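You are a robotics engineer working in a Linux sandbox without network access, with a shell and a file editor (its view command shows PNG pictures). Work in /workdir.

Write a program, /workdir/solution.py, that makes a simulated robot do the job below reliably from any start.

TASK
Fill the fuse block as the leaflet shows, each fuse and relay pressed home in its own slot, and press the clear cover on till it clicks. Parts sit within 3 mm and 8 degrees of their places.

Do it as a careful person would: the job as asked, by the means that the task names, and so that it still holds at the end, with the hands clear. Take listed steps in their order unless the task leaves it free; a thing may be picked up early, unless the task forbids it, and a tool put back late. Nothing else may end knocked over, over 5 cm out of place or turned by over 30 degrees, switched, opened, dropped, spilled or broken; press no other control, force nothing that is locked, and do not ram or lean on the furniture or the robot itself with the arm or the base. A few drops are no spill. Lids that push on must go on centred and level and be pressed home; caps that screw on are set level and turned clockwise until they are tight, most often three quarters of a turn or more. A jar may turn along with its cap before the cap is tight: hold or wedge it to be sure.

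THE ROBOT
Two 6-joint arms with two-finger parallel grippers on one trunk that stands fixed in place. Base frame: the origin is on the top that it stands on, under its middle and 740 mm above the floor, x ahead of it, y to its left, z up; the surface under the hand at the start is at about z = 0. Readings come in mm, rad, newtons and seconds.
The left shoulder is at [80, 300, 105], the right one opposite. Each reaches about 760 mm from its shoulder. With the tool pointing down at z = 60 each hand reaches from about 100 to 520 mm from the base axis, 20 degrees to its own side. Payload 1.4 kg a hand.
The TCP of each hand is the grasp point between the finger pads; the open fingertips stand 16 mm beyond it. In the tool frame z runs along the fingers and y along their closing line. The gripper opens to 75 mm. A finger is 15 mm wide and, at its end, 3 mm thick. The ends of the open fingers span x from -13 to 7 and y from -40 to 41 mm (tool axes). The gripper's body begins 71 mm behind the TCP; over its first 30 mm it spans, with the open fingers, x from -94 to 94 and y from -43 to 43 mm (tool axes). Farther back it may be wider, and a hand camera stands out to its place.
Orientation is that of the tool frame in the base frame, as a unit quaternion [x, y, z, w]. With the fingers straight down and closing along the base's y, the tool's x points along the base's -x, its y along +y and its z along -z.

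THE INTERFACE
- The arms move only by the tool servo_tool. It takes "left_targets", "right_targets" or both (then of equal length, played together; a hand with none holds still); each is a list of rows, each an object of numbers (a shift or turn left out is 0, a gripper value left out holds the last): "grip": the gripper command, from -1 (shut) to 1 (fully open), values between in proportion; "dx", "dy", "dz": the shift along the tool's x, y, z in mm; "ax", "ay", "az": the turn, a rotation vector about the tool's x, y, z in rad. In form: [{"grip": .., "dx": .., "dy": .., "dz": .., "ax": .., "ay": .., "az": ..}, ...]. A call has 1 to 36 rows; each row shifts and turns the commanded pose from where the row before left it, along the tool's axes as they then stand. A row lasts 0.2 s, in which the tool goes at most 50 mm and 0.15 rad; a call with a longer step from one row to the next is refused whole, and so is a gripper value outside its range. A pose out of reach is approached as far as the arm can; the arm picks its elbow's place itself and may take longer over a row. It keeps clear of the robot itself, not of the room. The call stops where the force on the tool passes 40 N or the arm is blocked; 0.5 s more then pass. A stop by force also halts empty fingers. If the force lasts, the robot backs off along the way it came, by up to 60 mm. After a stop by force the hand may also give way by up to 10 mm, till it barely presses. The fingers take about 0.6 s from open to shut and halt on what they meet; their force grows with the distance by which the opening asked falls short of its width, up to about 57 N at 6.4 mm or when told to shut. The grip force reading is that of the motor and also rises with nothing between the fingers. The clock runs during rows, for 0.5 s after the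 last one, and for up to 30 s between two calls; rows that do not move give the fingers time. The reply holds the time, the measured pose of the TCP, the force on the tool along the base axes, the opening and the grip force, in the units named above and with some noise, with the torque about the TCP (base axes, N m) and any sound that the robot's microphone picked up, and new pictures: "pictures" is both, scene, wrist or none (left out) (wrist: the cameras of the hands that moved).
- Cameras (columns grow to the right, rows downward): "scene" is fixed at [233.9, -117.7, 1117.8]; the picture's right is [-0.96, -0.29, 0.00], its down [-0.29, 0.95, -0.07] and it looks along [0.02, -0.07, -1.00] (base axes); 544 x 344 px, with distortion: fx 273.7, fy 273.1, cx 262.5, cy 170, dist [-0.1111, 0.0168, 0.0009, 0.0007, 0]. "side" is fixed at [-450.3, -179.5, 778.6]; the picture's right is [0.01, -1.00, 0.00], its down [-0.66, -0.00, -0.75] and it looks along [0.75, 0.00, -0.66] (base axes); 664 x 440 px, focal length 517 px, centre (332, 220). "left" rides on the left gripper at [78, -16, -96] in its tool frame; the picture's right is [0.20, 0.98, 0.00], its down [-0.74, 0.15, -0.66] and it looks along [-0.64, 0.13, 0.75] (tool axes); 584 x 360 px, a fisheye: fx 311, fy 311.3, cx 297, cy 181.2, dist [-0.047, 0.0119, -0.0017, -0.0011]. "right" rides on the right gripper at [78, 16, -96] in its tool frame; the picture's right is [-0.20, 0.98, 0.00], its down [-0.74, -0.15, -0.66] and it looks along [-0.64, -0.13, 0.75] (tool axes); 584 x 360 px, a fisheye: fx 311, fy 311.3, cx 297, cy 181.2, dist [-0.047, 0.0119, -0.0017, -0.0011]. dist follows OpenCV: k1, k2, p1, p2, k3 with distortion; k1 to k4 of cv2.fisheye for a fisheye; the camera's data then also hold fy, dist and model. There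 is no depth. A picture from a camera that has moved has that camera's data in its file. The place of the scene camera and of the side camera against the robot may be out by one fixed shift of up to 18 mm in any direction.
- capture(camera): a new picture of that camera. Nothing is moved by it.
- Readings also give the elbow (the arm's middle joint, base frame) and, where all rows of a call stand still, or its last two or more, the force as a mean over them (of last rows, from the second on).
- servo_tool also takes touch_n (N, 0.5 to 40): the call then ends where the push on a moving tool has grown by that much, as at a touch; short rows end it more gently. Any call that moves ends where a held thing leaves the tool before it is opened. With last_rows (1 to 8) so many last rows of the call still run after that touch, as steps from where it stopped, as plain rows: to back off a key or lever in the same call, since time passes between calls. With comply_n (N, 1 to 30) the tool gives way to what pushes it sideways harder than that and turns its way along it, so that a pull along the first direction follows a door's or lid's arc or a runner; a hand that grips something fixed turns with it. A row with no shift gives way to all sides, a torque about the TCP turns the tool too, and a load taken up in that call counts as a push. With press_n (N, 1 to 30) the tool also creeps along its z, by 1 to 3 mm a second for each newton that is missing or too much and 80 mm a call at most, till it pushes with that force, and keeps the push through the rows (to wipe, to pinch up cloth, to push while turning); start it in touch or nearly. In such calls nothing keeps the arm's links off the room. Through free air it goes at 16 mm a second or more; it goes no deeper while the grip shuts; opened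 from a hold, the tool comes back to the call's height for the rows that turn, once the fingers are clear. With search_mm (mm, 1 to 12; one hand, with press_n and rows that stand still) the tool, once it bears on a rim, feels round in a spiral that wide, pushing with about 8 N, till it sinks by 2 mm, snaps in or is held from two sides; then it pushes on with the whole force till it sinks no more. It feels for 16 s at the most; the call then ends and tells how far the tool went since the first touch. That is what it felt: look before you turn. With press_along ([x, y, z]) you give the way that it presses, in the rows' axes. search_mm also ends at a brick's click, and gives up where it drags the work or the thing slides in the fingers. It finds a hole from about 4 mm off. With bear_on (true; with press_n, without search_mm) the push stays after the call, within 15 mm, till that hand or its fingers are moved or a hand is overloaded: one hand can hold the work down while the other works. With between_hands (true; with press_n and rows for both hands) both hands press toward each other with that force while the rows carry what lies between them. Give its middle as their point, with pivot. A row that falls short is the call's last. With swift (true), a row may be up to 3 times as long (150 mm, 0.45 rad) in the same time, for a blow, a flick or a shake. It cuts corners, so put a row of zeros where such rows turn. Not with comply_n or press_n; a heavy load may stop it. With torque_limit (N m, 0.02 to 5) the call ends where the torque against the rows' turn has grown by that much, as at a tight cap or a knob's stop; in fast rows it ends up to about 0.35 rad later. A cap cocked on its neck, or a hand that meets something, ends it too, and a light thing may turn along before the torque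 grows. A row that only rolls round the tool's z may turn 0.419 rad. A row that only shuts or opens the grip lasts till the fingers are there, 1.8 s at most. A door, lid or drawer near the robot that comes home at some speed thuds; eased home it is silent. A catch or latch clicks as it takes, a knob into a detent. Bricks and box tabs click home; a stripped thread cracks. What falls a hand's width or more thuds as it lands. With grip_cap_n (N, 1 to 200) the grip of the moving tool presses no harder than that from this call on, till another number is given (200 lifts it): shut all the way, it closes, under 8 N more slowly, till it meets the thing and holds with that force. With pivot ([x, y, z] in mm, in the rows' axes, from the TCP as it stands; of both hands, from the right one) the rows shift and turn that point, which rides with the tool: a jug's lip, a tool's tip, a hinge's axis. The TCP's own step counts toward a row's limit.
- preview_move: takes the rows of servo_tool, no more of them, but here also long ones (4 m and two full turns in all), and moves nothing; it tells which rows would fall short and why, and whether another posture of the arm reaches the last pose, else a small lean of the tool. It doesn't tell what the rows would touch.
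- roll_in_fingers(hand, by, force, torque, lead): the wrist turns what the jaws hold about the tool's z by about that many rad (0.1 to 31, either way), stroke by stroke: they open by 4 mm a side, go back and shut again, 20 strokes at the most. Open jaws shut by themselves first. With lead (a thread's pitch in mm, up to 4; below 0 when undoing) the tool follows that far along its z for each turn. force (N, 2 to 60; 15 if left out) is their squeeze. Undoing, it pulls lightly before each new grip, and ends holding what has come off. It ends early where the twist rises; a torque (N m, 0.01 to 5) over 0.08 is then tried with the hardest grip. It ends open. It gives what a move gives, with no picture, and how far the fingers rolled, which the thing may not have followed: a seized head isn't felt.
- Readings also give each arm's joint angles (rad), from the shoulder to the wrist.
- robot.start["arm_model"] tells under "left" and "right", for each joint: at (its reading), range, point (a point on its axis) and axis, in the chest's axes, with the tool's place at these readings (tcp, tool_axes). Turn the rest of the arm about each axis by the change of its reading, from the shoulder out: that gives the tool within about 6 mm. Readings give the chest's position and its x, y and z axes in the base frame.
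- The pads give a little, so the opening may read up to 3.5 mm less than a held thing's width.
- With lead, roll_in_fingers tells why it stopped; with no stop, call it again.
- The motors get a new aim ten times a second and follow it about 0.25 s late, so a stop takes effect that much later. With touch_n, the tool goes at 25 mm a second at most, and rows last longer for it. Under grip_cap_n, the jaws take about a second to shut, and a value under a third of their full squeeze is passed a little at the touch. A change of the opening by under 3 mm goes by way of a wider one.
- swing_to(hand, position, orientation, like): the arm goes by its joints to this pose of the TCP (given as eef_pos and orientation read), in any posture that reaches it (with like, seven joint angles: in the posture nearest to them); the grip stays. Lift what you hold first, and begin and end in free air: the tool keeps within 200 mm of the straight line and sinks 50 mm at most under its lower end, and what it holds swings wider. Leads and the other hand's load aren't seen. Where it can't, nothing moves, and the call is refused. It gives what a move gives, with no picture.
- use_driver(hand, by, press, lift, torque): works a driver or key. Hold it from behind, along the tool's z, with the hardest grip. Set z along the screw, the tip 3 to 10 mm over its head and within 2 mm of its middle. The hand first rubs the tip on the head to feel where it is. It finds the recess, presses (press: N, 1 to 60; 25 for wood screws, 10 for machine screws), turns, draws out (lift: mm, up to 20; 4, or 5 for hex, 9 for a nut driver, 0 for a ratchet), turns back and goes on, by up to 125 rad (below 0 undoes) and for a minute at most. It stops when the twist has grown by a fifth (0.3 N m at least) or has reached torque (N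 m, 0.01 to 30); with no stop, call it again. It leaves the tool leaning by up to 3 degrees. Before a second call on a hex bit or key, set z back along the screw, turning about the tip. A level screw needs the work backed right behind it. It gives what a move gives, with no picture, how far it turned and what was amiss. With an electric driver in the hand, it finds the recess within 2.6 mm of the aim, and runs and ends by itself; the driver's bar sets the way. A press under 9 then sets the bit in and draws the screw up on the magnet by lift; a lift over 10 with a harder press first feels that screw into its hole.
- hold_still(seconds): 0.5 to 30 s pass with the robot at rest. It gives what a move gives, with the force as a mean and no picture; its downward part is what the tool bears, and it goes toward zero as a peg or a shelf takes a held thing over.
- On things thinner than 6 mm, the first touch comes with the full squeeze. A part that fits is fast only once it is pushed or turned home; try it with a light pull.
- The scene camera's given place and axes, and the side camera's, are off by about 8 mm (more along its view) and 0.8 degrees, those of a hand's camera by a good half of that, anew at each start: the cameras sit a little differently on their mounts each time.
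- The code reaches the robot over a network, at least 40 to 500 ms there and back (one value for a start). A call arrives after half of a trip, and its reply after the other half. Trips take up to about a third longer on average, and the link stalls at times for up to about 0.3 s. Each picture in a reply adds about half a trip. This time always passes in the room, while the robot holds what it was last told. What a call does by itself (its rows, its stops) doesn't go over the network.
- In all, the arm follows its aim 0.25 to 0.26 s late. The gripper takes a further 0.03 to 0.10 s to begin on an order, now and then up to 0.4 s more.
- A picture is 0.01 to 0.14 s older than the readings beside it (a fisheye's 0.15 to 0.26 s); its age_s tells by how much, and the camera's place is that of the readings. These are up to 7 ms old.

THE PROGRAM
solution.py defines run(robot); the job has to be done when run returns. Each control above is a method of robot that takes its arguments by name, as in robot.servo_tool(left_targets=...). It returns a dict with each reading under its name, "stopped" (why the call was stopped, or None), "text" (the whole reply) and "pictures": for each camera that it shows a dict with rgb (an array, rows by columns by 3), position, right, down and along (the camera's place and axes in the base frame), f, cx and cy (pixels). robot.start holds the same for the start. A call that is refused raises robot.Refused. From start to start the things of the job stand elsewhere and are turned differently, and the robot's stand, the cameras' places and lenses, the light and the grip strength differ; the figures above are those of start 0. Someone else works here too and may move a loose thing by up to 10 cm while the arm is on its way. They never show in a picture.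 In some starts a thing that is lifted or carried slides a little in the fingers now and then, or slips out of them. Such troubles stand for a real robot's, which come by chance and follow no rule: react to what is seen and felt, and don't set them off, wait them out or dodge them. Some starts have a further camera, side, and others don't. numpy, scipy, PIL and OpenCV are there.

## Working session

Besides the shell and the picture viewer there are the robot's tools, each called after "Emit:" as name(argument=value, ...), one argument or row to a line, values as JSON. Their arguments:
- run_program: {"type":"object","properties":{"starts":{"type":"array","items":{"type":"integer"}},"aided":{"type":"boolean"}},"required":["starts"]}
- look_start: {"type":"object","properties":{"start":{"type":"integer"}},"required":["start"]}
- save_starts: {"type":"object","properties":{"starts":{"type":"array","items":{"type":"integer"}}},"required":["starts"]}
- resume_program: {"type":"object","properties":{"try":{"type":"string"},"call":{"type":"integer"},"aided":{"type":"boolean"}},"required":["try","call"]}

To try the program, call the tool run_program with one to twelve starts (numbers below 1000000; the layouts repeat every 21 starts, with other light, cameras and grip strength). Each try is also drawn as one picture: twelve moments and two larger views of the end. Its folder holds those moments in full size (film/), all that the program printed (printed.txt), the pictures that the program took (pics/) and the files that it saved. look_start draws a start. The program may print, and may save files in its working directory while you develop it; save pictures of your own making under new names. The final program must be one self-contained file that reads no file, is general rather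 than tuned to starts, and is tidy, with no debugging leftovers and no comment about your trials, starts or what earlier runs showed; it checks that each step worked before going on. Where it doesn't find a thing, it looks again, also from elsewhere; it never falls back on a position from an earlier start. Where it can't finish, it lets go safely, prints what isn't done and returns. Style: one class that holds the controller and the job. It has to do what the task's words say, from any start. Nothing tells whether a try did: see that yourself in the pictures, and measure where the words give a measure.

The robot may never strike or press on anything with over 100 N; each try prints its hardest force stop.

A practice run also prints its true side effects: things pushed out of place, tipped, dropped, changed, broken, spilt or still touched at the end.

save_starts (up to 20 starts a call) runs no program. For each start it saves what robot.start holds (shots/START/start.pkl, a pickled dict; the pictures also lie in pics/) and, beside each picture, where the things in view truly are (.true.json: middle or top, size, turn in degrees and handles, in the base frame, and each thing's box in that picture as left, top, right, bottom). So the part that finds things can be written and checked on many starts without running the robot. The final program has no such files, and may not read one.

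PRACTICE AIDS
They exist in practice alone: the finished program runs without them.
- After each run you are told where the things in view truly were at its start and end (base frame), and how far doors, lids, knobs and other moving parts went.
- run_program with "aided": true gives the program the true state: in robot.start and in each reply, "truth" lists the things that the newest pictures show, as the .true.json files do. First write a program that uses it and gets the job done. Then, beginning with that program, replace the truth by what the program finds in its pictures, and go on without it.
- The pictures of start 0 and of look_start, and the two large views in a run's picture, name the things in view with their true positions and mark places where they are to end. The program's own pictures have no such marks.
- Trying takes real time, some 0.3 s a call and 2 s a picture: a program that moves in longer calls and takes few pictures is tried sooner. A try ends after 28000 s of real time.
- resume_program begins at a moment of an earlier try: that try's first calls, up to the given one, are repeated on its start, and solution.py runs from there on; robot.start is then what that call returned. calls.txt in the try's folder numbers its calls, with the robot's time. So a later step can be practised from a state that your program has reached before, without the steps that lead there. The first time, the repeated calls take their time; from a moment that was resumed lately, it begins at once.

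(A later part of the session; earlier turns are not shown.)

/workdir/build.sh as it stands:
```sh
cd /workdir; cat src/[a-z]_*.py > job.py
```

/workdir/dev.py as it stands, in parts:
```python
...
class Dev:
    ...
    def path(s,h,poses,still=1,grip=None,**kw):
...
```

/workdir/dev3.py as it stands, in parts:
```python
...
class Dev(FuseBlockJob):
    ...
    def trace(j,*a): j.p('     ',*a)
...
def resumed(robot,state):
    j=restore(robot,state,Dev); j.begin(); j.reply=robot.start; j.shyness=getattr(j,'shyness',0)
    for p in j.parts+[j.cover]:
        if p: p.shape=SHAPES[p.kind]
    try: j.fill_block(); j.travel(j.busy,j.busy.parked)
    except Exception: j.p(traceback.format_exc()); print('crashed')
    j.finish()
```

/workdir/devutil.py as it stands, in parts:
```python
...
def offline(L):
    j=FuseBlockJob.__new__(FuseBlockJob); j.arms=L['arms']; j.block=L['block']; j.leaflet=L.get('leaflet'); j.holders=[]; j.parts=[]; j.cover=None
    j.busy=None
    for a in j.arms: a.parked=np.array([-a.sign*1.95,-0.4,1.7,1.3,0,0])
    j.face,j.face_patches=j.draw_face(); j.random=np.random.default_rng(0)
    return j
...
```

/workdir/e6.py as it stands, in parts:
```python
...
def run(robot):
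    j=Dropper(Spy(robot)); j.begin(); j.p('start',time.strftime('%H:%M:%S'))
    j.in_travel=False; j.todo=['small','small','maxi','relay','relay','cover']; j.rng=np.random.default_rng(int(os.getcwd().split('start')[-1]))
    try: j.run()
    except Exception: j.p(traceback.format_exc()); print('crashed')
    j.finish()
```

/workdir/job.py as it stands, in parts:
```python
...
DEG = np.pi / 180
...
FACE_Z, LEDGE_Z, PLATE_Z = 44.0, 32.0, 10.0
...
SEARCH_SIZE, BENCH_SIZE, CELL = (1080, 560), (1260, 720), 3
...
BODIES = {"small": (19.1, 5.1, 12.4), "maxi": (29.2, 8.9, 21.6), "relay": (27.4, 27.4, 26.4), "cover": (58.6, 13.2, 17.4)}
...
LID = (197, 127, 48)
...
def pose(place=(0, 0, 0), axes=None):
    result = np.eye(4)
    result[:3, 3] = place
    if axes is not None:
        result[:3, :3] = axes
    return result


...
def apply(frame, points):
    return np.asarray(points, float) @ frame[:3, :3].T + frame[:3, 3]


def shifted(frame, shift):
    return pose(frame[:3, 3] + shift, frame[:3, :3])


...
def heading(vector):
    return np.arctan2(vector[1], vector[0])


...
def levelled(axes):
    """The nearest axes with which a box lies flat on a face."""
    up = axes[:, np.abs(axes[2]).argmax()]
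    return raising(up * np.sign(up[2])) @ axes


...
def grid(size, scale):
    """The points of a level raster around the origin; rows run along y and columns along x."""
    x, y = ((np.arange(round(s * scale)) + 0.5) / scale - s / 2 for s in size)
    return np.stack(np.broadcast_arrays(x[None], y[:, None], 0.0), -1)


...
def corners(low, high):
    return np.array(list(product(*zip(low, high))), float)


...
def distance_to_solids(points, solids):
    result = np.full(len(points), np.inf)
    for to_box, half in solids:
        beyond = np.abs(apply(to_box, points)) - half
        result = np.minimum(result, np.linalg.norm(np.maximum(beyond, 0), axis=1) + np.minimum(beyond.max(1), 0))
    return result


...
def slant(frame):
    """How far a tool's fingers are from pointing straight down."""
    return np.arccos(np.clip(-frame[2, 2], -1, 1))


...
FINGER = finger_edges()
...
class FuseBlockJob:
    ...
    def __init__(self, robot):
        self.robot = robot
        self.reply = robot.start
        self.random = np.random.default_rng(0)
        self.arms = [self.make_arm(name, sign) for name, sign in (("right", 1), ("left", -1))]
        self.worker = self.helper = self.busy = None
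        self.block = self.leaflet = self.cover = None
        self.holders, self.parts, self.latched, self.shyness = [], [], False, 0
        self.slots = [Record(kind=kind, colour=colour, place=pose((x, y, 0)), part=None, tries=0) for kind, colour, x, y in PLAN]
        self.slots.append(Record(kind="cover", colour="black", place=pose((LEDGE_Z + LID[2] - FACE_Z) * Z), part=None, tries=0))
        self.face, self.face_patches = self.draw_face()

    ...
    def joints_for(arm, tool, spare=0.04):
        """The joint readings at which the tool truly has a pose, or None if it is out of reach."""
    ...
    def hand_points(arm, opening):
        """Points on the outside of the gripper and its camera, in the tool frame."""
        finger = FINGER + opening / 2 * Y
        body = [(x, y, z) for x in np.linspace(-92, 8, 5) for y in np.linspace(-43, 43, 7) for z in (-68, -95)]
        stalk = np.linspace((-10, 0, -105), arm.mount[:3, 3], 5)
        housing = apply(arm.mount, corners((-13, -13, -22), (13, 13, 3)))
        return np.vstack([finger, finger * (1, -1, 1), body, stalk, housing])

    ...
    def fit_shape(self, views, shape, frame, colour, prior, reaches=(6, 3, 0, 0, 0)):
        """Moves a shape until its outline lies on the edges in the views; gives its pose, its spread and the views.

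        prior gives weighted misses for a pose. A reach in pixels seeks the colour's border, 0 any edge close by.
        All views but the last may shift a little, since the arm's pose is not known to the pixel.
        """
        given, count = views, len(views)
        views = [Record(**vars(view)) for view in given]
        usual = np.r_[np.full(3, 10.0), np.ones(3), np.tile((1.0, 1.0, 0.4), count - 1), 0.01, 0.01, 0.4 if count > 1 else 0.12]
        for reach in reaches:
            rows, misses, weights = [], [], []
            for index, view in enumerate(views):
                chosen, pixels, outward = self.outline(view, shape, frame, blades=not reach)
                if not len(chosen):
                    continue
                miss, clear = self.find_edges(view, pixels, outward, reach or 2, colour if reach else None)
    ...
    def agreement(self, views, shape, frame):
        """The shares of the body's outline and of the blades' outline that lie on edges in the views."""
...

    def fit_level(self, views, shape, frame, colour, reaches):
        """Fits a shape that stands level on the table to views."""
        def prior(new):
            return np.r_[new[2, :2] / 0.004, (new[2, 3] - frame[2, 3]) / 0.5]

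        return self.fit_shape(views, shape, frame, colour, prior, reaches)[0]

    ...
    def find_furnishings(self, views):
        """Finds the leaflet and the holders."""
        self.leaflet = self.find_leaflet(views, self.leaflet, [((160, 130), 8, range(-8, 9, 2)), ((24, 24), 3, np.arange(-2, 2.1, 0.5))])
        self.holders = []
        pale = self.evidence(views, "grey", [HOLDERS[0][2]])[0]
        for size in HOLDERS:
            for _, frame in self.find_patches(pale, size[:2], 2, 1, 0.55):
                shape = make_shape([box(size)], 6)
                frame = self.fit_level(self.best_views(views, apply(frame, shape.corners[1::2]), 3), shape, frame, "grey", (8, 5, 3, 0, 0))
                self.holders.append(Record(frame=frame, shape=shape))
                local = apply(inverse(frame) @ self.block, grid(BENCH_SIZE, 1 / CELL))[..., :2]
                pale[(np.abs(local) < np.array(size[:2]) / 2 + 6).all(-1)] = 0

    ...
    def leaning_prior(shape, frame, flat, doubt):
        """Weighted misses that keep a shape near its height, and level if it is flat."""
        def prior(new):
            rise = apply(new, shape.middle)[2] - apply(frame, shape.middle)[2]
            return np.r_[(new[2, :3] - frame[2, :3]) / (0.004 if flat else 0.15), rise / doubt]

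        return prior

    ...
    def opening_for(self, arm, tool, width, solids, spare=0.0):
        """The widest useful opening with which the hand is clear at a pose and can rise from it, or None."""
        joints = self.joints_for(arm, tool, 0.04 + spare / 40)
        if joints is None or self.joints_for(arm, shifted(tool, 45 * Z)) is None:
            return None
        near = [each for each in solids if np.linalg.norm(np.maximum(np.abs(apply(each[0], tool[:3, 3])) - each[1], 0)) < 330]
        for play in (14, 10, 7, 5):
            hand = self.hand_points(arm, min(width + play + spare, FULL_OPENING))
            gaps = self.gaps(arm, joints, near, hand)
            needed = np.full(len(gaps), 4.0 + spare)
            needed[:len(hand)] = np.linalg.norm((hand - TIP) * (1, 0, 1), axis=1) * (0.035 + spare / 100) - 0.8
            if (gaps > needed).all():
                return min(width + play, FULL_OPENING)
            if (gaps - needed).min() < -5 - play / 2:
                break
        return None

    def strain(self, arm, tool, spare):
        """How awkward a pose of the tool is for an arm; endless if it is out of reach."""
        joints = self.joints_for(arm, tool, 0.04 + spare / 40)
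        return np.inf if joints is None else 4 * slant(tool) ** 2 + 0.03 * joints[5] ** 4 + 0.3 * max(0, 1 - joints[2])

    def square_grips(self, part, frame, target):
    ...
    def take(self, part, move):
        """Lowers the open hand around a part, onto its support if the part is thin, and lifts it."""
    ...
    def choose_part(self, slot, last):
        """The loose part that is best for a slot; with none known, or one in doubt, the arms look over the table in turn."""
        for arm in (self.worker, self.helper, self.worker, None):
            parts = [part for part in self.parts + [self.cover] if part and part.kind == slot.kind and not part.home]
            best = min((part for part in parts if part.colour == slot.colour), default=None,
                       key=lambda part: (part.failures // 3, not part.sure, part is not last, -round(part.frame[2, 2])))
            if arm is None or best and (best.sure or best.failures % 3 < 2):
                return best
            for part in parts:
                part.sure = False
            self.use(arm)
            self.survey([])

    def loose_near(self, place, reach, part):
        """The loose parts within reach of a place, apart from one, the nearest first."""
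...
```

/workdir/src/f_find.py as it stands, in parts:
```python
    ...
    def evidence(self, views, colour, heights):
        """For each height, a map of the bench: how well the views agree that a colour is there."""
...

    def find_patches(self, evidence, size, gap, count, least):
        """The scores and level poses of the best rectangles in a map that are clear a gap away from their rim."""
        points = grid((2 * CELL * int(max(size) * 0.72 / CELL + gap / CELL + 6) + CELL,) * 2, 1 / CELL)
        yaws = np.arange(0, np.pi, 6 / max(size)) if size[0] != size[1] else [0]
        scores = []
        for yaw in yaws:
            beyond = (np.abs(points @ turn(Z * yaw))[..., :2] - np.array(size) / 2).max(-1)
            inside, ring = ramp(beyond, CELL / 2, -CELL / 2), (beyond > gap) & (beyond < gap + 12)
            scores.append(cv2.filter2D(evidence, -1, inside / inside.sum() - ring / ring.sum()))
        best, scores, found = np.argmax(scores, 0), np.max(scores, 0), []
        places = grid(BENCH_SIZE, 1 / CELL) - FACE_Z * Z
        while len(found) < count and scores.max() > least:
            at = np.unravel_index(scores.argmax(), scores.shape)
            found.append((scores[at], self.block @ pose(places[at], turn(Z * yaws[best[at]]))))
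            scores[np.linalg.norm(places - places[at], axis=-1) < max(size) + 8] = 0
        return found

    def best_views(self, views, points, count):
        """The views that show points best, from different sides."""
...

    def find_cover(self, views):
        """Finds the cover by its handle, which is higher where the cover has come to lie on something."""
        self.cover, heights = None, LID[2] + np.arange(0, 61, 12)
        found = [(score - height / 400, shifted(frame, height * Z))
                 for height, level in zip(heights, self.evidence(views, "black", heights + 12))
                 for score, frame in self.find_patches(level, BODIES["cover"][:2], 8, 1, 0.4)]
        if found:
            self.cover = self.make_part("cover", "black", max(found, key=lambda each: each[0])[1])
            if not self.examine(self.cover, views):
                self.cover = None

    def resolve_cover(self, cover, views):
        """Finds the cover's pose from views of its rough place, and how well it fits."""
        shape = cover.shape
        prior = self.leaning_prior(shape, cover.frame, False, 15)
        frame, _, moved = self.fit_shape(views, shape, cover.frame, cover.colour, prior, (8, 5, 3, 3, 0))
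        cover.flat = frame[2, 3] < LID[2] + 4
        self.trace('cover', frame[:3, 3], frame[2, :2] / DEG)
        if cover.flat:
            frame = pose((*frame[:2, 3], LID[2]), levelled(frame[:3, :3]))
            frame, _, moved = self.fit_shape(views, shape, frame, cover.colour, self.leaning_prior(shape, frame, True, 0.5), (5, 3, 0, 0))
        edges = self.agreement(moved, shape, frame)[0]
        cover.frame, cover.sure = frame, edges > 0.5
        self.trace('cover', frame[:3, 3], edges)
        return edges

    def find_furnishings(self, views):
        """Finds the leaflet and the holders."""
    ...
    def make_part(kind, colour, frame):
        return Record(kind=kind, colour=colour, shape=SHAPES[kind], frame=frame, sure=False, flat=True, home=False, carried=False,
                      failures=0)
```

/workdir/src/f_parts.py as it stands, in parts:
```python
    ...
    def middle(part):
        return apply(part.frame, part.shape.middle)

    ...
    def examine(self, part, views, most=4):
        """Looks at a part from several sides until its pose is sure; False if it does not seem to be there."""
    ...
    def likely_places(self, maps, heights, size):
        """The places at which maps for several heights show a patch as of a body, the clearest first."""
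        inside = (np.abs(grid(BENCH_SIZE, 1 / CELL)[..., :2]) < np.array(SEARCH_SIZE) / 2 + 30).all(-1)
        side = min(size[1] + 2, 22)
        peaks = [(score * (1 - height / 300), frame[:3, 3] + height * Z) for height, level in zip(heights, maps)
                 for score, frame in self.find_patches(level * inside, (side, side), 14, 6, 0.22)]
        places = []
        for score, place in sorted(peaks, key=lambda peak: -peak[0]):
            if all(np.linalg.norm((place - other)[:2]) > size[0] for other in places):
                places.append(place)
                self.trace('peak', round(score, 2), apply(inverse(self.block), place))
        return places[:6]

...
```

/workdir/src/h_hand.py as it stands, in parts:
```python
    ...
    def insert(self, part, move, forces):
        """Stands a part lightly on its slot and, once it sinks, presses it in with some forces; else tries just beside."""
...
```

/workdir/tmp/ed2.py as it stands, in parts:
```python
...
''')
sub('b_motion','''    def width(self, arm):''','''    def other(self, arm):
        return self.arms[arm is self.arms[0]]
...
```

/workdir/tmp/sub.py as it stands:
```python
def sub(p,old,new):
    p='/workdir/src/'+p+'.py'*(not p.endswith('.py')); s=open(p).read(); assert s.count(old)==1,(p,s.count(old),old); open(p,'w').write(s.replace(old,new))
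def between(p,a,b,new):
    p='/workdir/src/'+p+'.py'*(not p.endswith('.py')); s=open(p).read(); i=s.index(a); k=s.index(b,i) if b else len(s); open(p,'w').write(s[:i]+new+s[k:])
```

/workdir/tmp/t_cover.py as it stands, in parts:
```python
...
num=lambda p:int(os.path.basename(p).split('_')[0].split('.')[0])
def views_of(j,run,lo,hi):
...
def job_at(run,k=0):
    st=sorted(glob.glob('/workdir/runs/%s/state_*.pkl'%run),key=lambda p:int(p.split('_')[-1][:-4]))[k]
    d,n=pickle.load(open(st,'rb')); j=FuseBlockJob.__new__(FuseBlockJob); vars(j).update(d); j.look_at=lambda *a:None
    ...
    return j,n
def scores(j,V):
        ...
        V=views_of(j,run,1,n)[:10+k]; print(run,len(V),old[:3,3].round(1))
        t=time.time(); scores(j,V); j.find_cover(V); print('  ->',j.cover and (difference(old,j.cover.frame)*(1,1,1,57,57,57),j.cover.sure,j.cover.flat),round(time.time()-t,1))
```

```bash
cd /workdir; python3 - <<'E'
import sys; sys.path.insert(0,'tmp')
from sub import *
between('f_find','    def find_cover(self, views):','    def resolve_cover(','''    def find_cover(self, views):
        """Finds the cover by its handle, which is higher where the cover has come to lie on something."""
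        self.cover, heights, size = None, LID[2] + np.arange(0, 61, 12), BODIES["cover"]
        found = [(score - height / 400, shifted(frame, height * Z))
                 for height, level in zip(heights, self.evidence(views, "black", heights + 12))
                 for score, frame in self.find_patches(level, size[:2], 8, 2, 0.4, True)]
        for _, frame in sorted(found, key=lambda each: -each[0])[:3]:
            cover = self.cover = self.make_part("cover", "black", frame)
            self.resolve_cover(cover, self.best_views(views, self.middle(cover)[None], 3))
            if cover.sure and cover.flat or self.examine(cover, views):
                return
        self.cover = None

''')
sub('f_find','''    def find_patches(self, evidence, size, gap, count, least):''','''    def find_patches(self, evidence, size, gap, count, least, inner=False):''')
sub('f_find','''        places = grid(BENCH_SIZE, 1 / CELL) - FACE_Z * Z
''','''        places = grid(BENCH_SIZE, 1 / CELL) - FACE_Z * Z
        scores *= (np.abs(places[..., :2]) < np.array(SEARCH_SIZE) / 2 + 30).all(-1)
''')
sub('f_find',', inner=False):','):')
sub('f_find','2, 0.4, True)','2, 0.4)')
sub('f_parts','''        inside = (np.abs(grid(BENCH_SIZE, 1 / CELL)[..., :2]) < np.array(SEARCH_SIZE) / 2 + 30).all(-1)
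''','')
sub('f_parts','level * inside,','level,')
sub('e_fit','''        given, count = views, len(views)
''','''        given, count = views, max(len(views), 1)
''')
E
sh build.sh; sed -i 's/scores(j,V); j.find_cover/j.find_cover/' tmp/t_cover.py; python3 tmp/t_cover.py $(cd runs; ls -d 04[156]_* | grep -v 045_start52) 2>&1 | cut -c1-150
```

```text
041_start48 17 [ 669.4 -375.4   48.4]
     cover [ 673.43 -372.28   45.89] [-0.66 10.69]
     cover [ 669.63 -374.22   48.62] 0.86
  -> (array([-0.64,  1.  ,  0.23,  0.03, -0.02,  0.03]), np.True_, np.True_) 4.1
041_start49 18 [ 687.6 -363.5   48.2]
     cover [ 689.73 -368.36   46.  ] [ -0.49 -10.  ]
     cover [ 686.44 -365.6    48.29] 0.91
  -> (array([-1.85, -1.44,  0.09, -0.08,  0.05, -0.27]), np.True_, np.True_) 3.9
041_start50 18 [ 675.3 -359.3   48. ]
     cover [ 677.8  -359.99   46.19] [  1.45 -12.49]
     cover [ 674.71 -359.33   47.78] 0.94
  -> (array([ 0.19,  0.55, -0.17,  0.03, -0.04, -0.18]), np.True_, np.True_) 3.7
041_start51 19 [ 645.8 -351.2   48.3]
     cover [ 645.82 -351.08   49.38] [0.31 4.82]
     cover [ 647.37 -350.84   48.61] 0.79
  -> (array([ 0.87,  1.35,  0.27, -0.01, -0.1 , -0.13]), np.True_, np.True_) 3.8
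041_start55 18 [ 714.2 -345.8   48. ]
     cover [ 718.05 -350.12   46.89] [ -2.38 -15.64]
     cover [ 714.62 -347.63   48.2 ] 0.88
  -> (array([-0.81, -1.72,  0.15,  0.09, -0.  , -0.09]), np.True_, np.True_) 3.7
041_start56 18 [542.1 -17.7  48.2]
     cover [544.66 -14.38  47.92] [-1.87 18.48]
     cover [541.63 -16.29  48.4 ] 0.92
  -> (array([-1.49,  0.12,  0.17,  0.02,  0.05,  0.06]), np.True_, np.True_) 3.5
045_start57 19 [ 741.7 -358.7   47.6]
     cover [ 754.74 -361.11   37.07] [ 1.52 -4.41]
     cover [ 747.1  -356.88   47.15] 0.74
  -> (array([ 5.44,  1.7 , -0.41, -0.25, -0.06, -0.01]), np.True_, np.True_) 3.8
045_start58 19 [ 538.4 -470.8   48. ]
     cover [ 539.35 -469.03   47.42] [ 0.4  -0.45]
     cover [ 539.41 -468.87   47.8 ] 0.96
  -> (array([ 1.22,  1.83, -0.24,  0.04, -0.01,  0.13]), np.True_, np.True_) 3.9
045_start60 17 [ 509.7 -565.8   48.2]
     cover [ 527.47 -578.17   33.93] [ 4.15 -8.1 ]
     cover [ 518.05 -572.68   48.01] 0.09
     cover [ 523.15 -576.     37.4 ] [ 2.41 -9.83]
     cover [ 516.13 -571.17   48.03] 0.1
     cover [ 516.09 -572.33   43.16] [  0.99 -12.11]
     cover [ 509.26 -566.86   48.15] 0.9
  -> (array([-0.63, -1.01, -0.05, -0.01, -0.  , -0.16]), np.True_, np.True_) 3.8
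045_start62 19 [ 645.3 -334.4   48.4]
     cover [ 647.86 -332.62   46.75] [  0.57 -18.26]
     cover [ 643.89 -335.56   48.65] 0.81
  -> (array([ 0.  ,  1.85,  0.28, -0.  ,  0.07, -0.19]), np.True_, np.True_) 4.2
045_start75 18 [ 513.9 -524.1   48.3]
     cover [ 514.74 -528.99   45.2 ] [ -1.27 -14.74]
     cover [ 512.08 -524.22   48.65] 0.95
  -> (array([-1.8 ,  0.15,  0.32,  0.01, -0.  , -0.14]), np.True_, np.True_) 3.9
046_start52 18 [ 656.8 -374.    48.2]
     cover [ 661.91 -372.54   44.86] [-0.47  8.89]
     cover [ 657.24 -372.53   47.95] 0.94
  -> (array([   0.79,   -1.27,   -0.22,   -0.09,   -0.11, -178.84]), np.True_, np.True_) 4.0
046_start63 18 [ 536.  -250.1   48. ]
     cover [ 538.02 -252.03   45.65] [-0.01 -4.4 ]
     cover [ 535.61 -249.02   48.08] 0.87
  -> (array([-0.85,  0.78,  0.04, -0.04, -0.05,  0.06]), np.True_, np.True_) 3.8
046_start64 18 [ 437.3 -457.1   47.3]
     cover [ 442.06 -456.14   41.94] [-0.79 -7.5 ]
     cover [ 436.84 -457.58   47.35] 0.98
  -> (array([-0.54,  0.34,  0.09,  0.03,  0.07, -0.19]), np.True_, np.True_) 3.8
046_start66 19 [ 692.3 -378.5   47.6]
     cover [ 694.8  -375.9    45.79] [-0.99  9.94]
     cover [ 691.92 -377.64   47.49] 0.95
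  -> (array([-0.71,  0.56, -0.14, -0.08,  0.05, -0.14]), np.True_, np.True_) 4.2
046_start69 19 [ 671.1 -374.9   47.9]
     cover [ 671.96 -377.05   47.82] [0.36 1.29]
     cover [ 670.77 -376.54   47.99] 0.95
  -> (array([ 0.87, -1.43,  0.08,  0.03, -0.05, -0.18]), np.True_, np.True_) 4.1
046_start76 18 [ 715.7 -346.2   47.9]
     cover [ 725.08 -347.95   42.3 ] [ 0.9  -7.97]
     cover [ 716.71 -347.23   47.25] 0.91
  -> (array([ 0.14, -1.48, -0.68, -0.06,  0.08, -0.59]), np.True_, np.True_) 3.8
```

```bash
cd /workdir; python3 - <<'E'
import sys; sys.path.insert(0,'tmp')
from sub import *
between('f_find','    def resolve_cover(','    def find_furnishings(','''    def resolve_cover(self, cover, views):
        """Finds the cover's pose from views of its rough place, and how well it fits; the handle tells no roll."""
        shape, options = cover.shape, []
        for flat, height, doubt in ((True, LID[2], (0.004, 0.004, 0.5)), (False, cover.frame[2, 3], (0.15, 0.004, 15))):
            start = pose((*cover.frame[:2, 3], height), levelled(cover.frame[:3, :3]))
            frame, _, moved = self.fit_shape(views, shape, start, cover.colour,
                                             lambda new: (new[2, [0, 1, 3]] - (0, 0, height)) / doubt, (8, 5, 3, 0, 0))
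            edges = self.agreement(moved, shape, frame)[0]
            self.trace('cover', frame[:3, 3], frame[2, :2] / DEG, edges)
            options.append((edges if flat else (edges - 0.08) * (frame[2, 3] > LID[2] + 2), flat, frame))
        score, cover.flat, cover.frame = max(options, key=lambda option: option[0])
        cover.sure = score > 0.6
        return score

''')
E
sh build.sh; python3 tmp/t_cover.py $(cd runs; ls -d 04[156]_* | grep -v 045_start52) 2>&1 | cut -c1-150 | grep -v "^04" | awk '{printf "%s ", $0} /->/{print ""}' | sed 's/  */ /g; s/np.True_/T/g; s/array//g' | cut -c1-230
cat > tmp/t_cover2.py <<'E'
from t_cover import *
for run,st,lo,hi in (('046_start76',-9,590,615),('046_start76',-9,616,635),('046_start76',-9,636,650),('046_start64',-3,785,806),('046_start52',-1,735,756),('046_start52',-1,800,822)):
    j,n=job_at(run,st); V=views_of(j,run,lo,hi); print(run,len(V),[num(p) for p in sorted(glob.glob('/workdir/runs/%s/pics/*t.png'%run),key=num) if lo<=num(p)<=hi])
    scores(j,V); j.find_cover(V); print('  ->',j.cover and (j.cover.frame[:3,3],heading(j.cover.frame[:,0])/DEG,j.cover.sure,j.cover.flat))
E
cd tmp; python3 t_cover2.py
```

```text
 cover [ 669.6 -374.22 48.66] [ 0.01 -0.05] 0.86 cover [ 668.57 -374.58 49.96] [0.3 0.01] 0.81 -> (([-0.66, 0.97, 0.26, 0.02, -0.01, 0.03]), T, True) 4.6 
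 cover [ 686.44 -365.6 48.29] [-0.07 -0.04] 0.91 cover [ 686.41 -365.53 48.37] [-0.22 -0.03] 0.9 -> (([-1.85, -1.45, 0.08, -0.08, 0.05, -0.27]), T, True) 4.1 
 cover [ 674.72 -359.34 47.76] [ 0.06 -0.02] 0.93 cover [ 675.05 -359.64 47.25] [ 0.25 -0.03] 0.94 -> (([ 0.17, 0.54, -0.2 , 0.03, -0.03, -0.16]), T, True) 3.8 
 cover [ 647.37 -350.83 48.6 ] [0.05 0.04] 0.79 cover [ 645.01 -352. 49.67] [ 0.39 -0.11] 0.83 -> (([ 0.87, 1.35, 0.26, -0.01, -0.11, -0.13]), T, True) 4.0 
 cover [ 714.6 -347.61 48.22] [-0.02 0.1 ] 0.89 cover [ 714.14 -347.55 48.5 ] [-0.14 0.07] 0.88 -> (([-0.82, -1.7 , 0.17, 0.09, -0.01, -0.08]), T, True) 3.8 
 cover [541.58 -16.24 48.41] [ 0.05 -0.01] 0.92 cover [540.34 -16.89 50.07] [0.45 0.01] 0.89 -> (([-1.56, 0.1 , 0.18, 0.01, 0.06, 0.07]), T, True) 3.8 
 cover [ 742.54 -356.5 47.43] [-0.03 -0.06] 0.96 cover [ 756.54 -361.04 35.48] [ 1.15 -0.22] 0.96 -> (([ 0.89, 2.19, -0.13, -0.03, -0.03, 0.18]), T, True) 4.0 
 cover [ 539.39 -468.87 47.81] [0.19 0.06] 0.95 cover [ 539.3 -468.96 47.38] [0.7 0.03] 0.97 -> (([ 1.2 , 1.83, -0.24, 0.03, -0.01, 0.13]), T, True) 3.9 
 cover [ 509.17 -566.79 48.2 ] [-0.07 0.05] 0.91 cover [ 528.8 -577.87 32.62] [ 5.53 -0.08] 0.95 -> (([-0.71, -0.92, 0. , -0. , 0. , -0.09]), T, True) 3.5 
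 cover [ 643.88 -335.58 48.69] [-0.14 -0.02] 0.79 cover [ 641.77 -335.79 50.56] [-0.36 -0.03] 0.75 -> (([-0. , 1.87, 0.31, -0.01, 0.07, -0.17]), T, True) 4.0 
 cover [ 512.03 -524.22 48.66] [ 0.01 -0.04] 0.95 cover [ 511.48 -523.11 50.27] [ 0.16 -0.1 ] 0.93 -> (([-1.84, 0.16, 0.32, 0.01, -0.01, -0.15]), T, True) 3.7 
 cover [ 657.24 -372.53 47.92] [0.2 0.08] 0.94 cover [ 661.26 -373.5 44.59] [1.25 0.14] 0.98 -> (([ 0.79, -1.26, -0.25, -0.09, -0.12, -178.85]), T, True) 3.8 
 cover [ 535.67 -249.01 48.06] [-0.06 -0.1 ] 0.88 cover [ 536.33 -249.72 47.4 ] [ 0.09 -0.17] 0.8 -> (([-0.8 , 0.82, 0.02, -0.04, -0.04, 0.08]), T, True) 3.9 
 cover [ 436.86 -457.56 47.33] [ 0.1 -0.67] 0.98 cover [ 439.75 -456.28 43.58] [ 0.01 -0.48] 0.97 -> (([-0.51, 0.33, 0.08, 0.03, 0.02, -0.14]), T, True) 3.8 
 cover [ 691.74 -377.61 47.55] [-0.14 0.16] 0.95 cover [ 695.78 -378.9 44.57] [0.38 0.56] 0.97 -> (([-0.89, 0.51, -0.08, -0.14, 0.05, -0.19]), T, True) 4.1 
 cover [ 670.75 -376.52 47.98] [0.2 0.02] 0.95 cover [ 670.96 -376.65 48.24] [0.54 0. ] 0.94 -> (([ 0.84, -1.43, 0.08, 0.03, -0.05, -0.18]), T, True) 3.9 
 cover [ 715.63 -347.4 47.81] [ 0.12 -0.03] 0.87 cover [ 724.42 -347.22 42.12] [ 1.7 -0.07] 0.98 -> (([-0.81, -0.95, -0.12, -0.01, -0.02, -0.11]), T, True) 3.9 
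046_start76 3 [596, 599, 615]
    48 [(0.76, [635.0, -394.0]), (0.76, [459.0, -256.0])]
    60 [(0.8, [627.0, -403.0]), (0.69, [457.0, -254.0])]
    72 [(0.84, [620.0, -409.0]), (0.75, [423.0, -360.0])]
    84 [(0.81, [616.0, -418.0]), (0.76, [425.0, -367.0])]
    96 [(0.76, [608.0, -426.0]), (0.73, [432.0, -377.0])]
    108 [(0.72, [436.0, -386.0]), (0.7, [606.0, -433.0])]
     cover [ 622.24 -397.76   48.45] [-0.04 -0.2 ] 0.54
     cover [ 631.39 -394.99   48.34] [-1.4   0.09] 0.93
     cover [ 631.44 -395.     48.31] [-0.21 -0.04] 0.67
     cover [ 631.14 -395.26   48.73] [-1.94  0.09] 0.65
  -> (array([ 631.44, -395.  ,   48.31]), np.float64(15.96361596943991), np.True_, True)
046_start76 6 [618, 621, 624, 627, 630, 633]
    48 [(0.74, [402.0, -242.0]), (0.73, [635.0, -403.0])]
    60 [(0.85, [623.0, -403.0]), (0.7, [398.0, -254.0])]
    72 [(0.63, [612.0, -405.0]), (0.55, [355.0, -225.0])]
    84 [(0.64, [281.0, -278.0]), (0.54, [343.0, -246.0])]
    96 [(0.71, [283.0, -288.0]), (0.66, [370.0, -286.0])]
    108 [(0.74, [285.0, -303.0]), (0.64, [366.0, -295.0])]
     cover [ 619.62 -404.78   48.18] [-0.   -0.03] 0.23
     cover [ 625.79 -402.42   60.35] [-5.68 -0.  ] 0.58
     cover [ 399.86 -242.19   48.17] [-0.02  0.02] 0.22
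     cover [ 399.09 -247.12   54.07] [-4.55 -0.03] 0.21
     cover [ 638.46 -400.19   48.23] [ 0.01 -0.08] 0.33
     cover [ 625.75 -402.38   60.35] [-5.73  0.01] 0.58
  -> None
046_start76 5 [636, 640, 643, 646, 649]
    48 [(0.9, [631.0, -399.0]), (0.73, [302.0, -244.0])]
    60 [(0.86, [623.0, -403.0]), (0.72, [309.0, -254.0])]
    72 [(0.76, [618.0, -407.0]), (0.73, [317.0, -271.0])]
    84 [(0.73, [319.0, -282.0]), (0.63, [604.0, -413.0])]
    96 [(0.73, [324.0, -295.0]), (0.59, [436.0, -352.0])]
    108 [(0.72, [330.0, -305.0]), (0.62, [447.0, -354.0])]
     cover [ 638.   -396.11   47.97] [-0.1  -0.04] 0.56
     cover [ 634.57 -397.56   51.17] [-3.45  0.  ] 0.6
     cover [ 638.19 -396.06   47.73] [-0.12 -0.11] 0.93
     cover [ 641.04 -394.84   44.24] [-1.35 -0.07] 0.94
  -> (array([ 638.19, -396.06,   47.73]), np.float64(17.138859320144007), np.True_, True)
046_start64 5 [791, 794, 797, 800, 803]
    48 [(0.57, [292.0, -271.0]), (0.49, [233.0, -115.0])]
    60 [(0.61, [289.0, -265.0]), (0.53, [370.0, 398.0])]
    72 [(0.63, [283.0, -271.0]), (0.59, [373.0, 386.0])]
    84 [(0.75, [286.0, -256.0]), (0.6, [370.0, 368.0])]
    96 [(0.74, [280.0, -259.0]), (0.63, [149.0, -165.0])]
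    108 [(0.73, [143.0, -168.0]), (0.63, [364.0, 335.0])]
     cover [ 293.66 -256.1    48.41] [-0.02  0.16] 0.33
     cover [ 285.88 -252.68   78.42] [13.24 -0.36] 0.47
     cover [ 287.97 -254.06   47.96] [0.02 0.07] 0.17
     cover [ 285.83 -252.66   78.51] [13.28 -0.34] 0.47
     cover [ 292.65 -261.53   48.41] [0.   0.11] 0.32
     cover [ 285.9  -252.7    78.36] [13.02 -0.34] 0.47
  -> None
046_start52 5 [742, 746, 749, 752, 755]
    48 [(0.85, [520.0, -502.0])]
    60 [(0.81, [516.0, -498.0]), (0.37, [648.0, -757.0])]
    72 [(0.6, [510.0, -487.0]), (0.54, [648.0, -757.0])]
    84 [(0.56, [642.0, -746.0]), (0.54, [564.0, -808.0])]
    96 [(0.56, [646.0, -754.0]), (0.56, [559.0, -786.0])]
    108 [(0.57, [646.0, -754.0]), (0.56, [557.0, -763.0])]
     cover [ 519.38 -502.87   48.56] [-0.15  0.05] 0.46
     cover [ 517.83 -498.76   60.08] [-2.75  0.5 ] 0.87
     cover [ 519.45 -502.73   48.49] [-0.14  0.03] 0.47
     cover [ 517.82 -498.74   60.07] [-2.73  0.5 ] 0.88
  -> (array([ 517.82, -498.74,   60.07]), np.float64(-43.62677530443197), np.True_, False)
046_start52 7 [804, 807, 810, 813, 816, 819, 822]
    48 [(0.61, [382.0, -199.0])]
    60 [(0.74, [382.0, -203.0]), (0.5, [625.0, -780.0])]
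    72 [(0.86, [382.0, -208.0]), (0.55, [616.0, -767.0])]
    84 [(0.88, [382.0, -208.0]), (0.69, [434.0, -695.0])]
    96 [(0.79, [380.0, -210.0]), (0.68, [432.0, -681.0])]
    108 [(0.68, [378.0, -212.0]), (0.67, [427.0, -664.0])]
     cover [ 381.2  -198.5    48.19] [ 0.08 -0.06] 0.44
     cover [ 381.25 -208.98   87.73] [ 2.67 -0.26] 0.86
     cover [ 381.2  -198.5    48.19] [ 0.08 -0.06] 0.44
     cover [ 381.25 -208.99   87.69] [ 2.7  -0.27] 0.86
     cover [ 381.18 -198.48   48.19] [-0.07  0.07] 0.43
     cover [ 381.26 -208.96   87.65] [-2.67  0.27] 0.86
  -> None
```

```bash
cd /workdir; python3 - <<'E'
import sys; sys.path.insert(0,'tmp')
from sub import *
sub('f_find','''            if cover.sure and cover.flat or self.examine(cover, views):''','''            if cover.sure and cover.flat and not self.slots[-1].tries or self.examine(cover, views):''')
between('f_find','    def fit_level(','    def find_cover(','')
sub('f_find','''                frame = self.fit_level(self.best_views(views, apply(frame, shape.corners[1::2]), 3), shape, frame, "grey", (8, 5, 3, 0, 0))
''','''                frame = self.fit_shape(self.best_views(views, apply(frame, shape.corners[1::2]), 3), shape, frame, "grey",
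                                       self.leaning_prior(shape, frame, True, 0.5), (8, 5, 3, 0, 0))[0]
''')
sub('g_plan','''        """The widest useful opening with which the hand is clear at a pose and can rise from it, or None."""''',
'''        """The widest useful opening with which the hand is clear at a pose, can shut and can rise, or None."""''')
sub('g_plan','''        for play in (14, 10, 7, 5):
''','''        if distance_to_solids(apply(tool, self.hand_points(arm, width)[:2 * len(FINGER)]), near).min() < -2.5:
            return None
        for play in (14, 10, 7, 5):
''')
sub('g_plan','''        """How awkward a pose of the tool is for an arm; endless if it is out of reach."""
        joints = self.joints_for(arm, tool, 0.04 + spare / 40)
        return np.inf if joints is None else 4 * slant(tool) ** 2 + 0.03 * joints[5] ** 4 + 0.3 * max(0, 1 - joints[2])
''','''        """How awkward a pose of the tool is for an arm, the more so near one that has failed; endless if out of reach."""
        joints = self.joints_for(arm, tool, 0.04 + spare / 40)
        if joints is None:
            return np.inf
        repeats = sum(np.linalg.norm((tool - failed) * (20, 20, 20, 1)) < 25 for failed in self.failed_grips)
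        return 4 * slant(tool) ** 2 + 0.03 * joints[5] ** 4 + 0.3 * max(0, 1 - joints[2]) + 2 * repeats
''')
sub('b_motion','''        self.holders, self.parts, self.latched, self.shyness = [], [], False, 0
''','''        self.holders, self.parts, self.failed_grips = [], [], []
        self.latched, self.shyness = False, 0
''')
sub('y_job','''        part.sure = False
        self.take(part, move)
''','''        part.sure = False
        self.failed_grips.append(part.frame @ move.pick)
        self.take(part, move)
        self.failed_grips.pop()
''')
E
sh build.sh; python3 tmp/lint.py job.py; grep -n "def world" -A14 tmp/t_plan.py | head -30; sed -i 's/j.busy=None/j.busy=None; j.failed_grips=[]; j.shyness=0/' devutil.py; sed -i "s/j.shyness=getattr(j,'shyness',0)/j.shyness=getattr(j,'shyness',0); j.failed_grips=getattr(j,'failed_grips',[])/" dev3.py; cd tmp; timeout 560 python3 t_plan2.py $(seq 0 20) 2>&1 | cut -c1-330
```

```text
4:def world(s):
5-    st=pickle.load(open(f'/workdir/shots/{s}/start.pkl','rb')); j=FuseBlockJob(Record(start=st)); T=truth(s); R=pickle.load(open('/workdir/tmp/bl.pkl','rb'))
6-    h=[t for t in T if t['name']=='fuse holder'][0]; j.block=pose((*h['centre'][:2],44),turn(Z*h['yaw']*DEG))@pose((270,4,0))
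7-    if s in(4,5): j.block=R[s][0]
8-    L=[t for t in T if t['name']=='leaflet'][0]; j.leaflet=pose((*L['centre'][:2],0),turn(Z*L['yaw']*DEG))@pose((0,-96.5,0))
9-    j.worker,j.helper=sorted(j.arms,key=lambda arm: np.linalg.norm(j.block[:3,3]-arm.base))
10-    j.helper.command=np.array([-j.helper.sign*1.95,-0.4,1.7,1.3,0,0]); j.worker.command=np.array([-j.worker.sign*1.95,-0.4,1.7,1.3,0,0])
11-    load_truth(j,T,np.eye(4)); return j
12-if __name__=='__main__':
13-  for s in map(int,sys.argv[1:]):
14-    j=world(s); o=[]; t0=time.time()
15-    for kind,colour,x,y in PLAN+(('cover','black',0,0),):
16-        c=[p for p in j.parts+[j.cover] if p and p.kind==kind and p.colour==colour and not p.home]
17-        if not c: o.append('--'); continue
18-        p=c[0]; slot=pose((x,y,36*(kind=='cover'))); txt=kind[0]+colour[0]+':'
0 d287 sy+0:y40/40 mo+0:z30v/30T,x35/55 mg+58:x0/0F,x40/50 rg+58:y30v/30T,x0/0 5
1 d239 sy+0:x30v/30 mg+58:x0/0F,x40/50S-58,x0/0 mo+0:z25/25F,x40/50 mg-58:x5/5F,x35/55 2
2 d251 sy+0:x35/33T,x0/0F,x40/50S-70,x0/0 sr-70:z17/15F,x40/50 mg+58:x15/15F,x40/50 mo+0:x35v/35F,x45/45 mg-58:x5/5F,x40/50 rw-58:-- 4
3 d324 sy+0:x35v/35F,x45/45 sb+35:x10/10F,x40/50 mg-58:x10/10F,x35/55 mo+0:x10/10F,x40/50 mg+58:x35/55 rw-58:y25/25 cb+0:y50v/50F,y0/0 4
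4 d324 sb+35:x0/0F,x40/50 sr+70:z0/0F,x40/50 mg-58:x0/0F,x40/50 mo+0:x0/0F,x40/50 mg+58:x0/0F,x40/50 rw-58:~y46v/45T,[c8.2 o14]y35/45T,y0/0 rg+58:y0/0T,y35/45T,y0/0 cb+0:y40v/40F,y5/5 8
5 d253 sr+70:x35v/35S-70,x0/0 sb-35:Hx5/5T,x0/0F,x40/50 sr-70:z20/20F,x40/50 mg+58:z40v/40F,x35/55 mo+0:x17/5F,x40/50 mg-58:x5/5F,x35/55 4
6 d324 mg-58:x0/0F,x35/55 mo+0:x35/55 mg+58:x10/10F,x35/55 cb+0:y50v/50F,y0/0 3
7 d302 mg-58:x0/0F,x40/50 mo+0:x0/0F,x40/50 mg+58:x0/0F,x35/55 cb+0:y50v/50F,y0/0 3
8 d324 sb-35:x25/25 sr+70:z5/5F,x40/50 mg-58:x15/15F,x40/50 mo+0:x0/0F,x40/50 mg+58:x5/5F,x35/55 rg+0:y25/25 cb+0:x50v/50F,y0/0 3
9 d322 mg-58:x0/0F,x40/50 mo+0:Hx11/10T,x0/0F,x40/50 mg+58:x0/0F,x40/50 cb+0:y45v/45F,y0/0 5
10 d324 mg-58:x0/0F,x40/50 mo+0:x0/0F,x45/45 mg+58:z20/20F,x0/0F,x40/50 rg+0:x25/25 cb+0:y50v/50F,y0/0 7
11 d319 sb+35:x0/0F,x40/50 mg-58:x0/0F,x40/50 mo+0:x25/25F,x40/50 mg+58:x35/55 rw-58:-- cb+0:y40v/40F,y10/10 3
12 d274 sy+0:z10/10F,x45/45 sr-70:~x30v/30F,[c6.8 o14]x40/50 mg+58:z30v/30F,x35/55 mo+0:x0/0F,x35/55 mg-58:x0/0F,x40/50 rg+0:y0/0T,y35/45T,x5/5 cb+0:y25/25 6
13 d324 mg-58:x35/55 mo+0:x10/10F,x45/45 mg+58:x15/15F,x45/45 cb+0:y65v/65F,y0/0 3
14 d257 mo+0:x5/5F,x35/55 mg-58:x35/55 mg+58:z25/25F,x40/50 rg+58:-- cb+0:y40v/40F,y5/5 2
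15 d331 sy+0:-- sr+70:x20/20F,x40/50 mg-58:x10/10F,x40/50 mo+0:x12/10F,x40/50 mg+58:x35/55 rg+0:y40v/40 rg+58:y5/5T,x0/0 cb+0:y60v/60F,y10/10 5
16 d308 sb+35:x25/25 mg+58:Hz25/25F,x40/50 mo+0:z40v/40F,x40/50 mg-58:~x4/20F,[c1.5 o14]x45/45 cb+0:y25/25 3
17 d326 mo+0:x35/55 mg+58:x0/0F,x40/50 cb+0:x60v/60F,y0/0 3
18 d262 mg+58:x0/0F,x40/50 mo+0:x0/0F,x40/50 mg-58:x6/5F,x40/50 cb+0:y35v/35F,y15/15 3
19 d229 mg+58:~x5/5F,[c1.3 o14]x40/50S-58,x0/0 mo+0:x0/0F,x40/50 mg-58:x0/0F,x40/50 rg+0:x25/55T,y0/0 4
20 d324 sr+70:x10/10F,x40/50 mg-58:x10/10F,x40/50 mo+0:x0/0F,x40/50 mg+58:~z11/10T,[c4.4 o5]x35/55 cb+0:x50v/50F,y0/0 8
```

```bash
cd /workdir; sed -i "s/j.todo=\['small','small','maxi','relay','relay','cover'\]/j.todo=['small','maxi','relay','cover']/" e6.py; grep -n todo= e6.py; cat solution.py
```

```text
22:    j.in_travel=False; j.todo=['small','maxi','relay','cover']; j.rng=np.random.default_rng(int(os.getcwd().split('start')[-1]))
import sys; sys.path.insert(0,"/workdir")
from e6 import run
```

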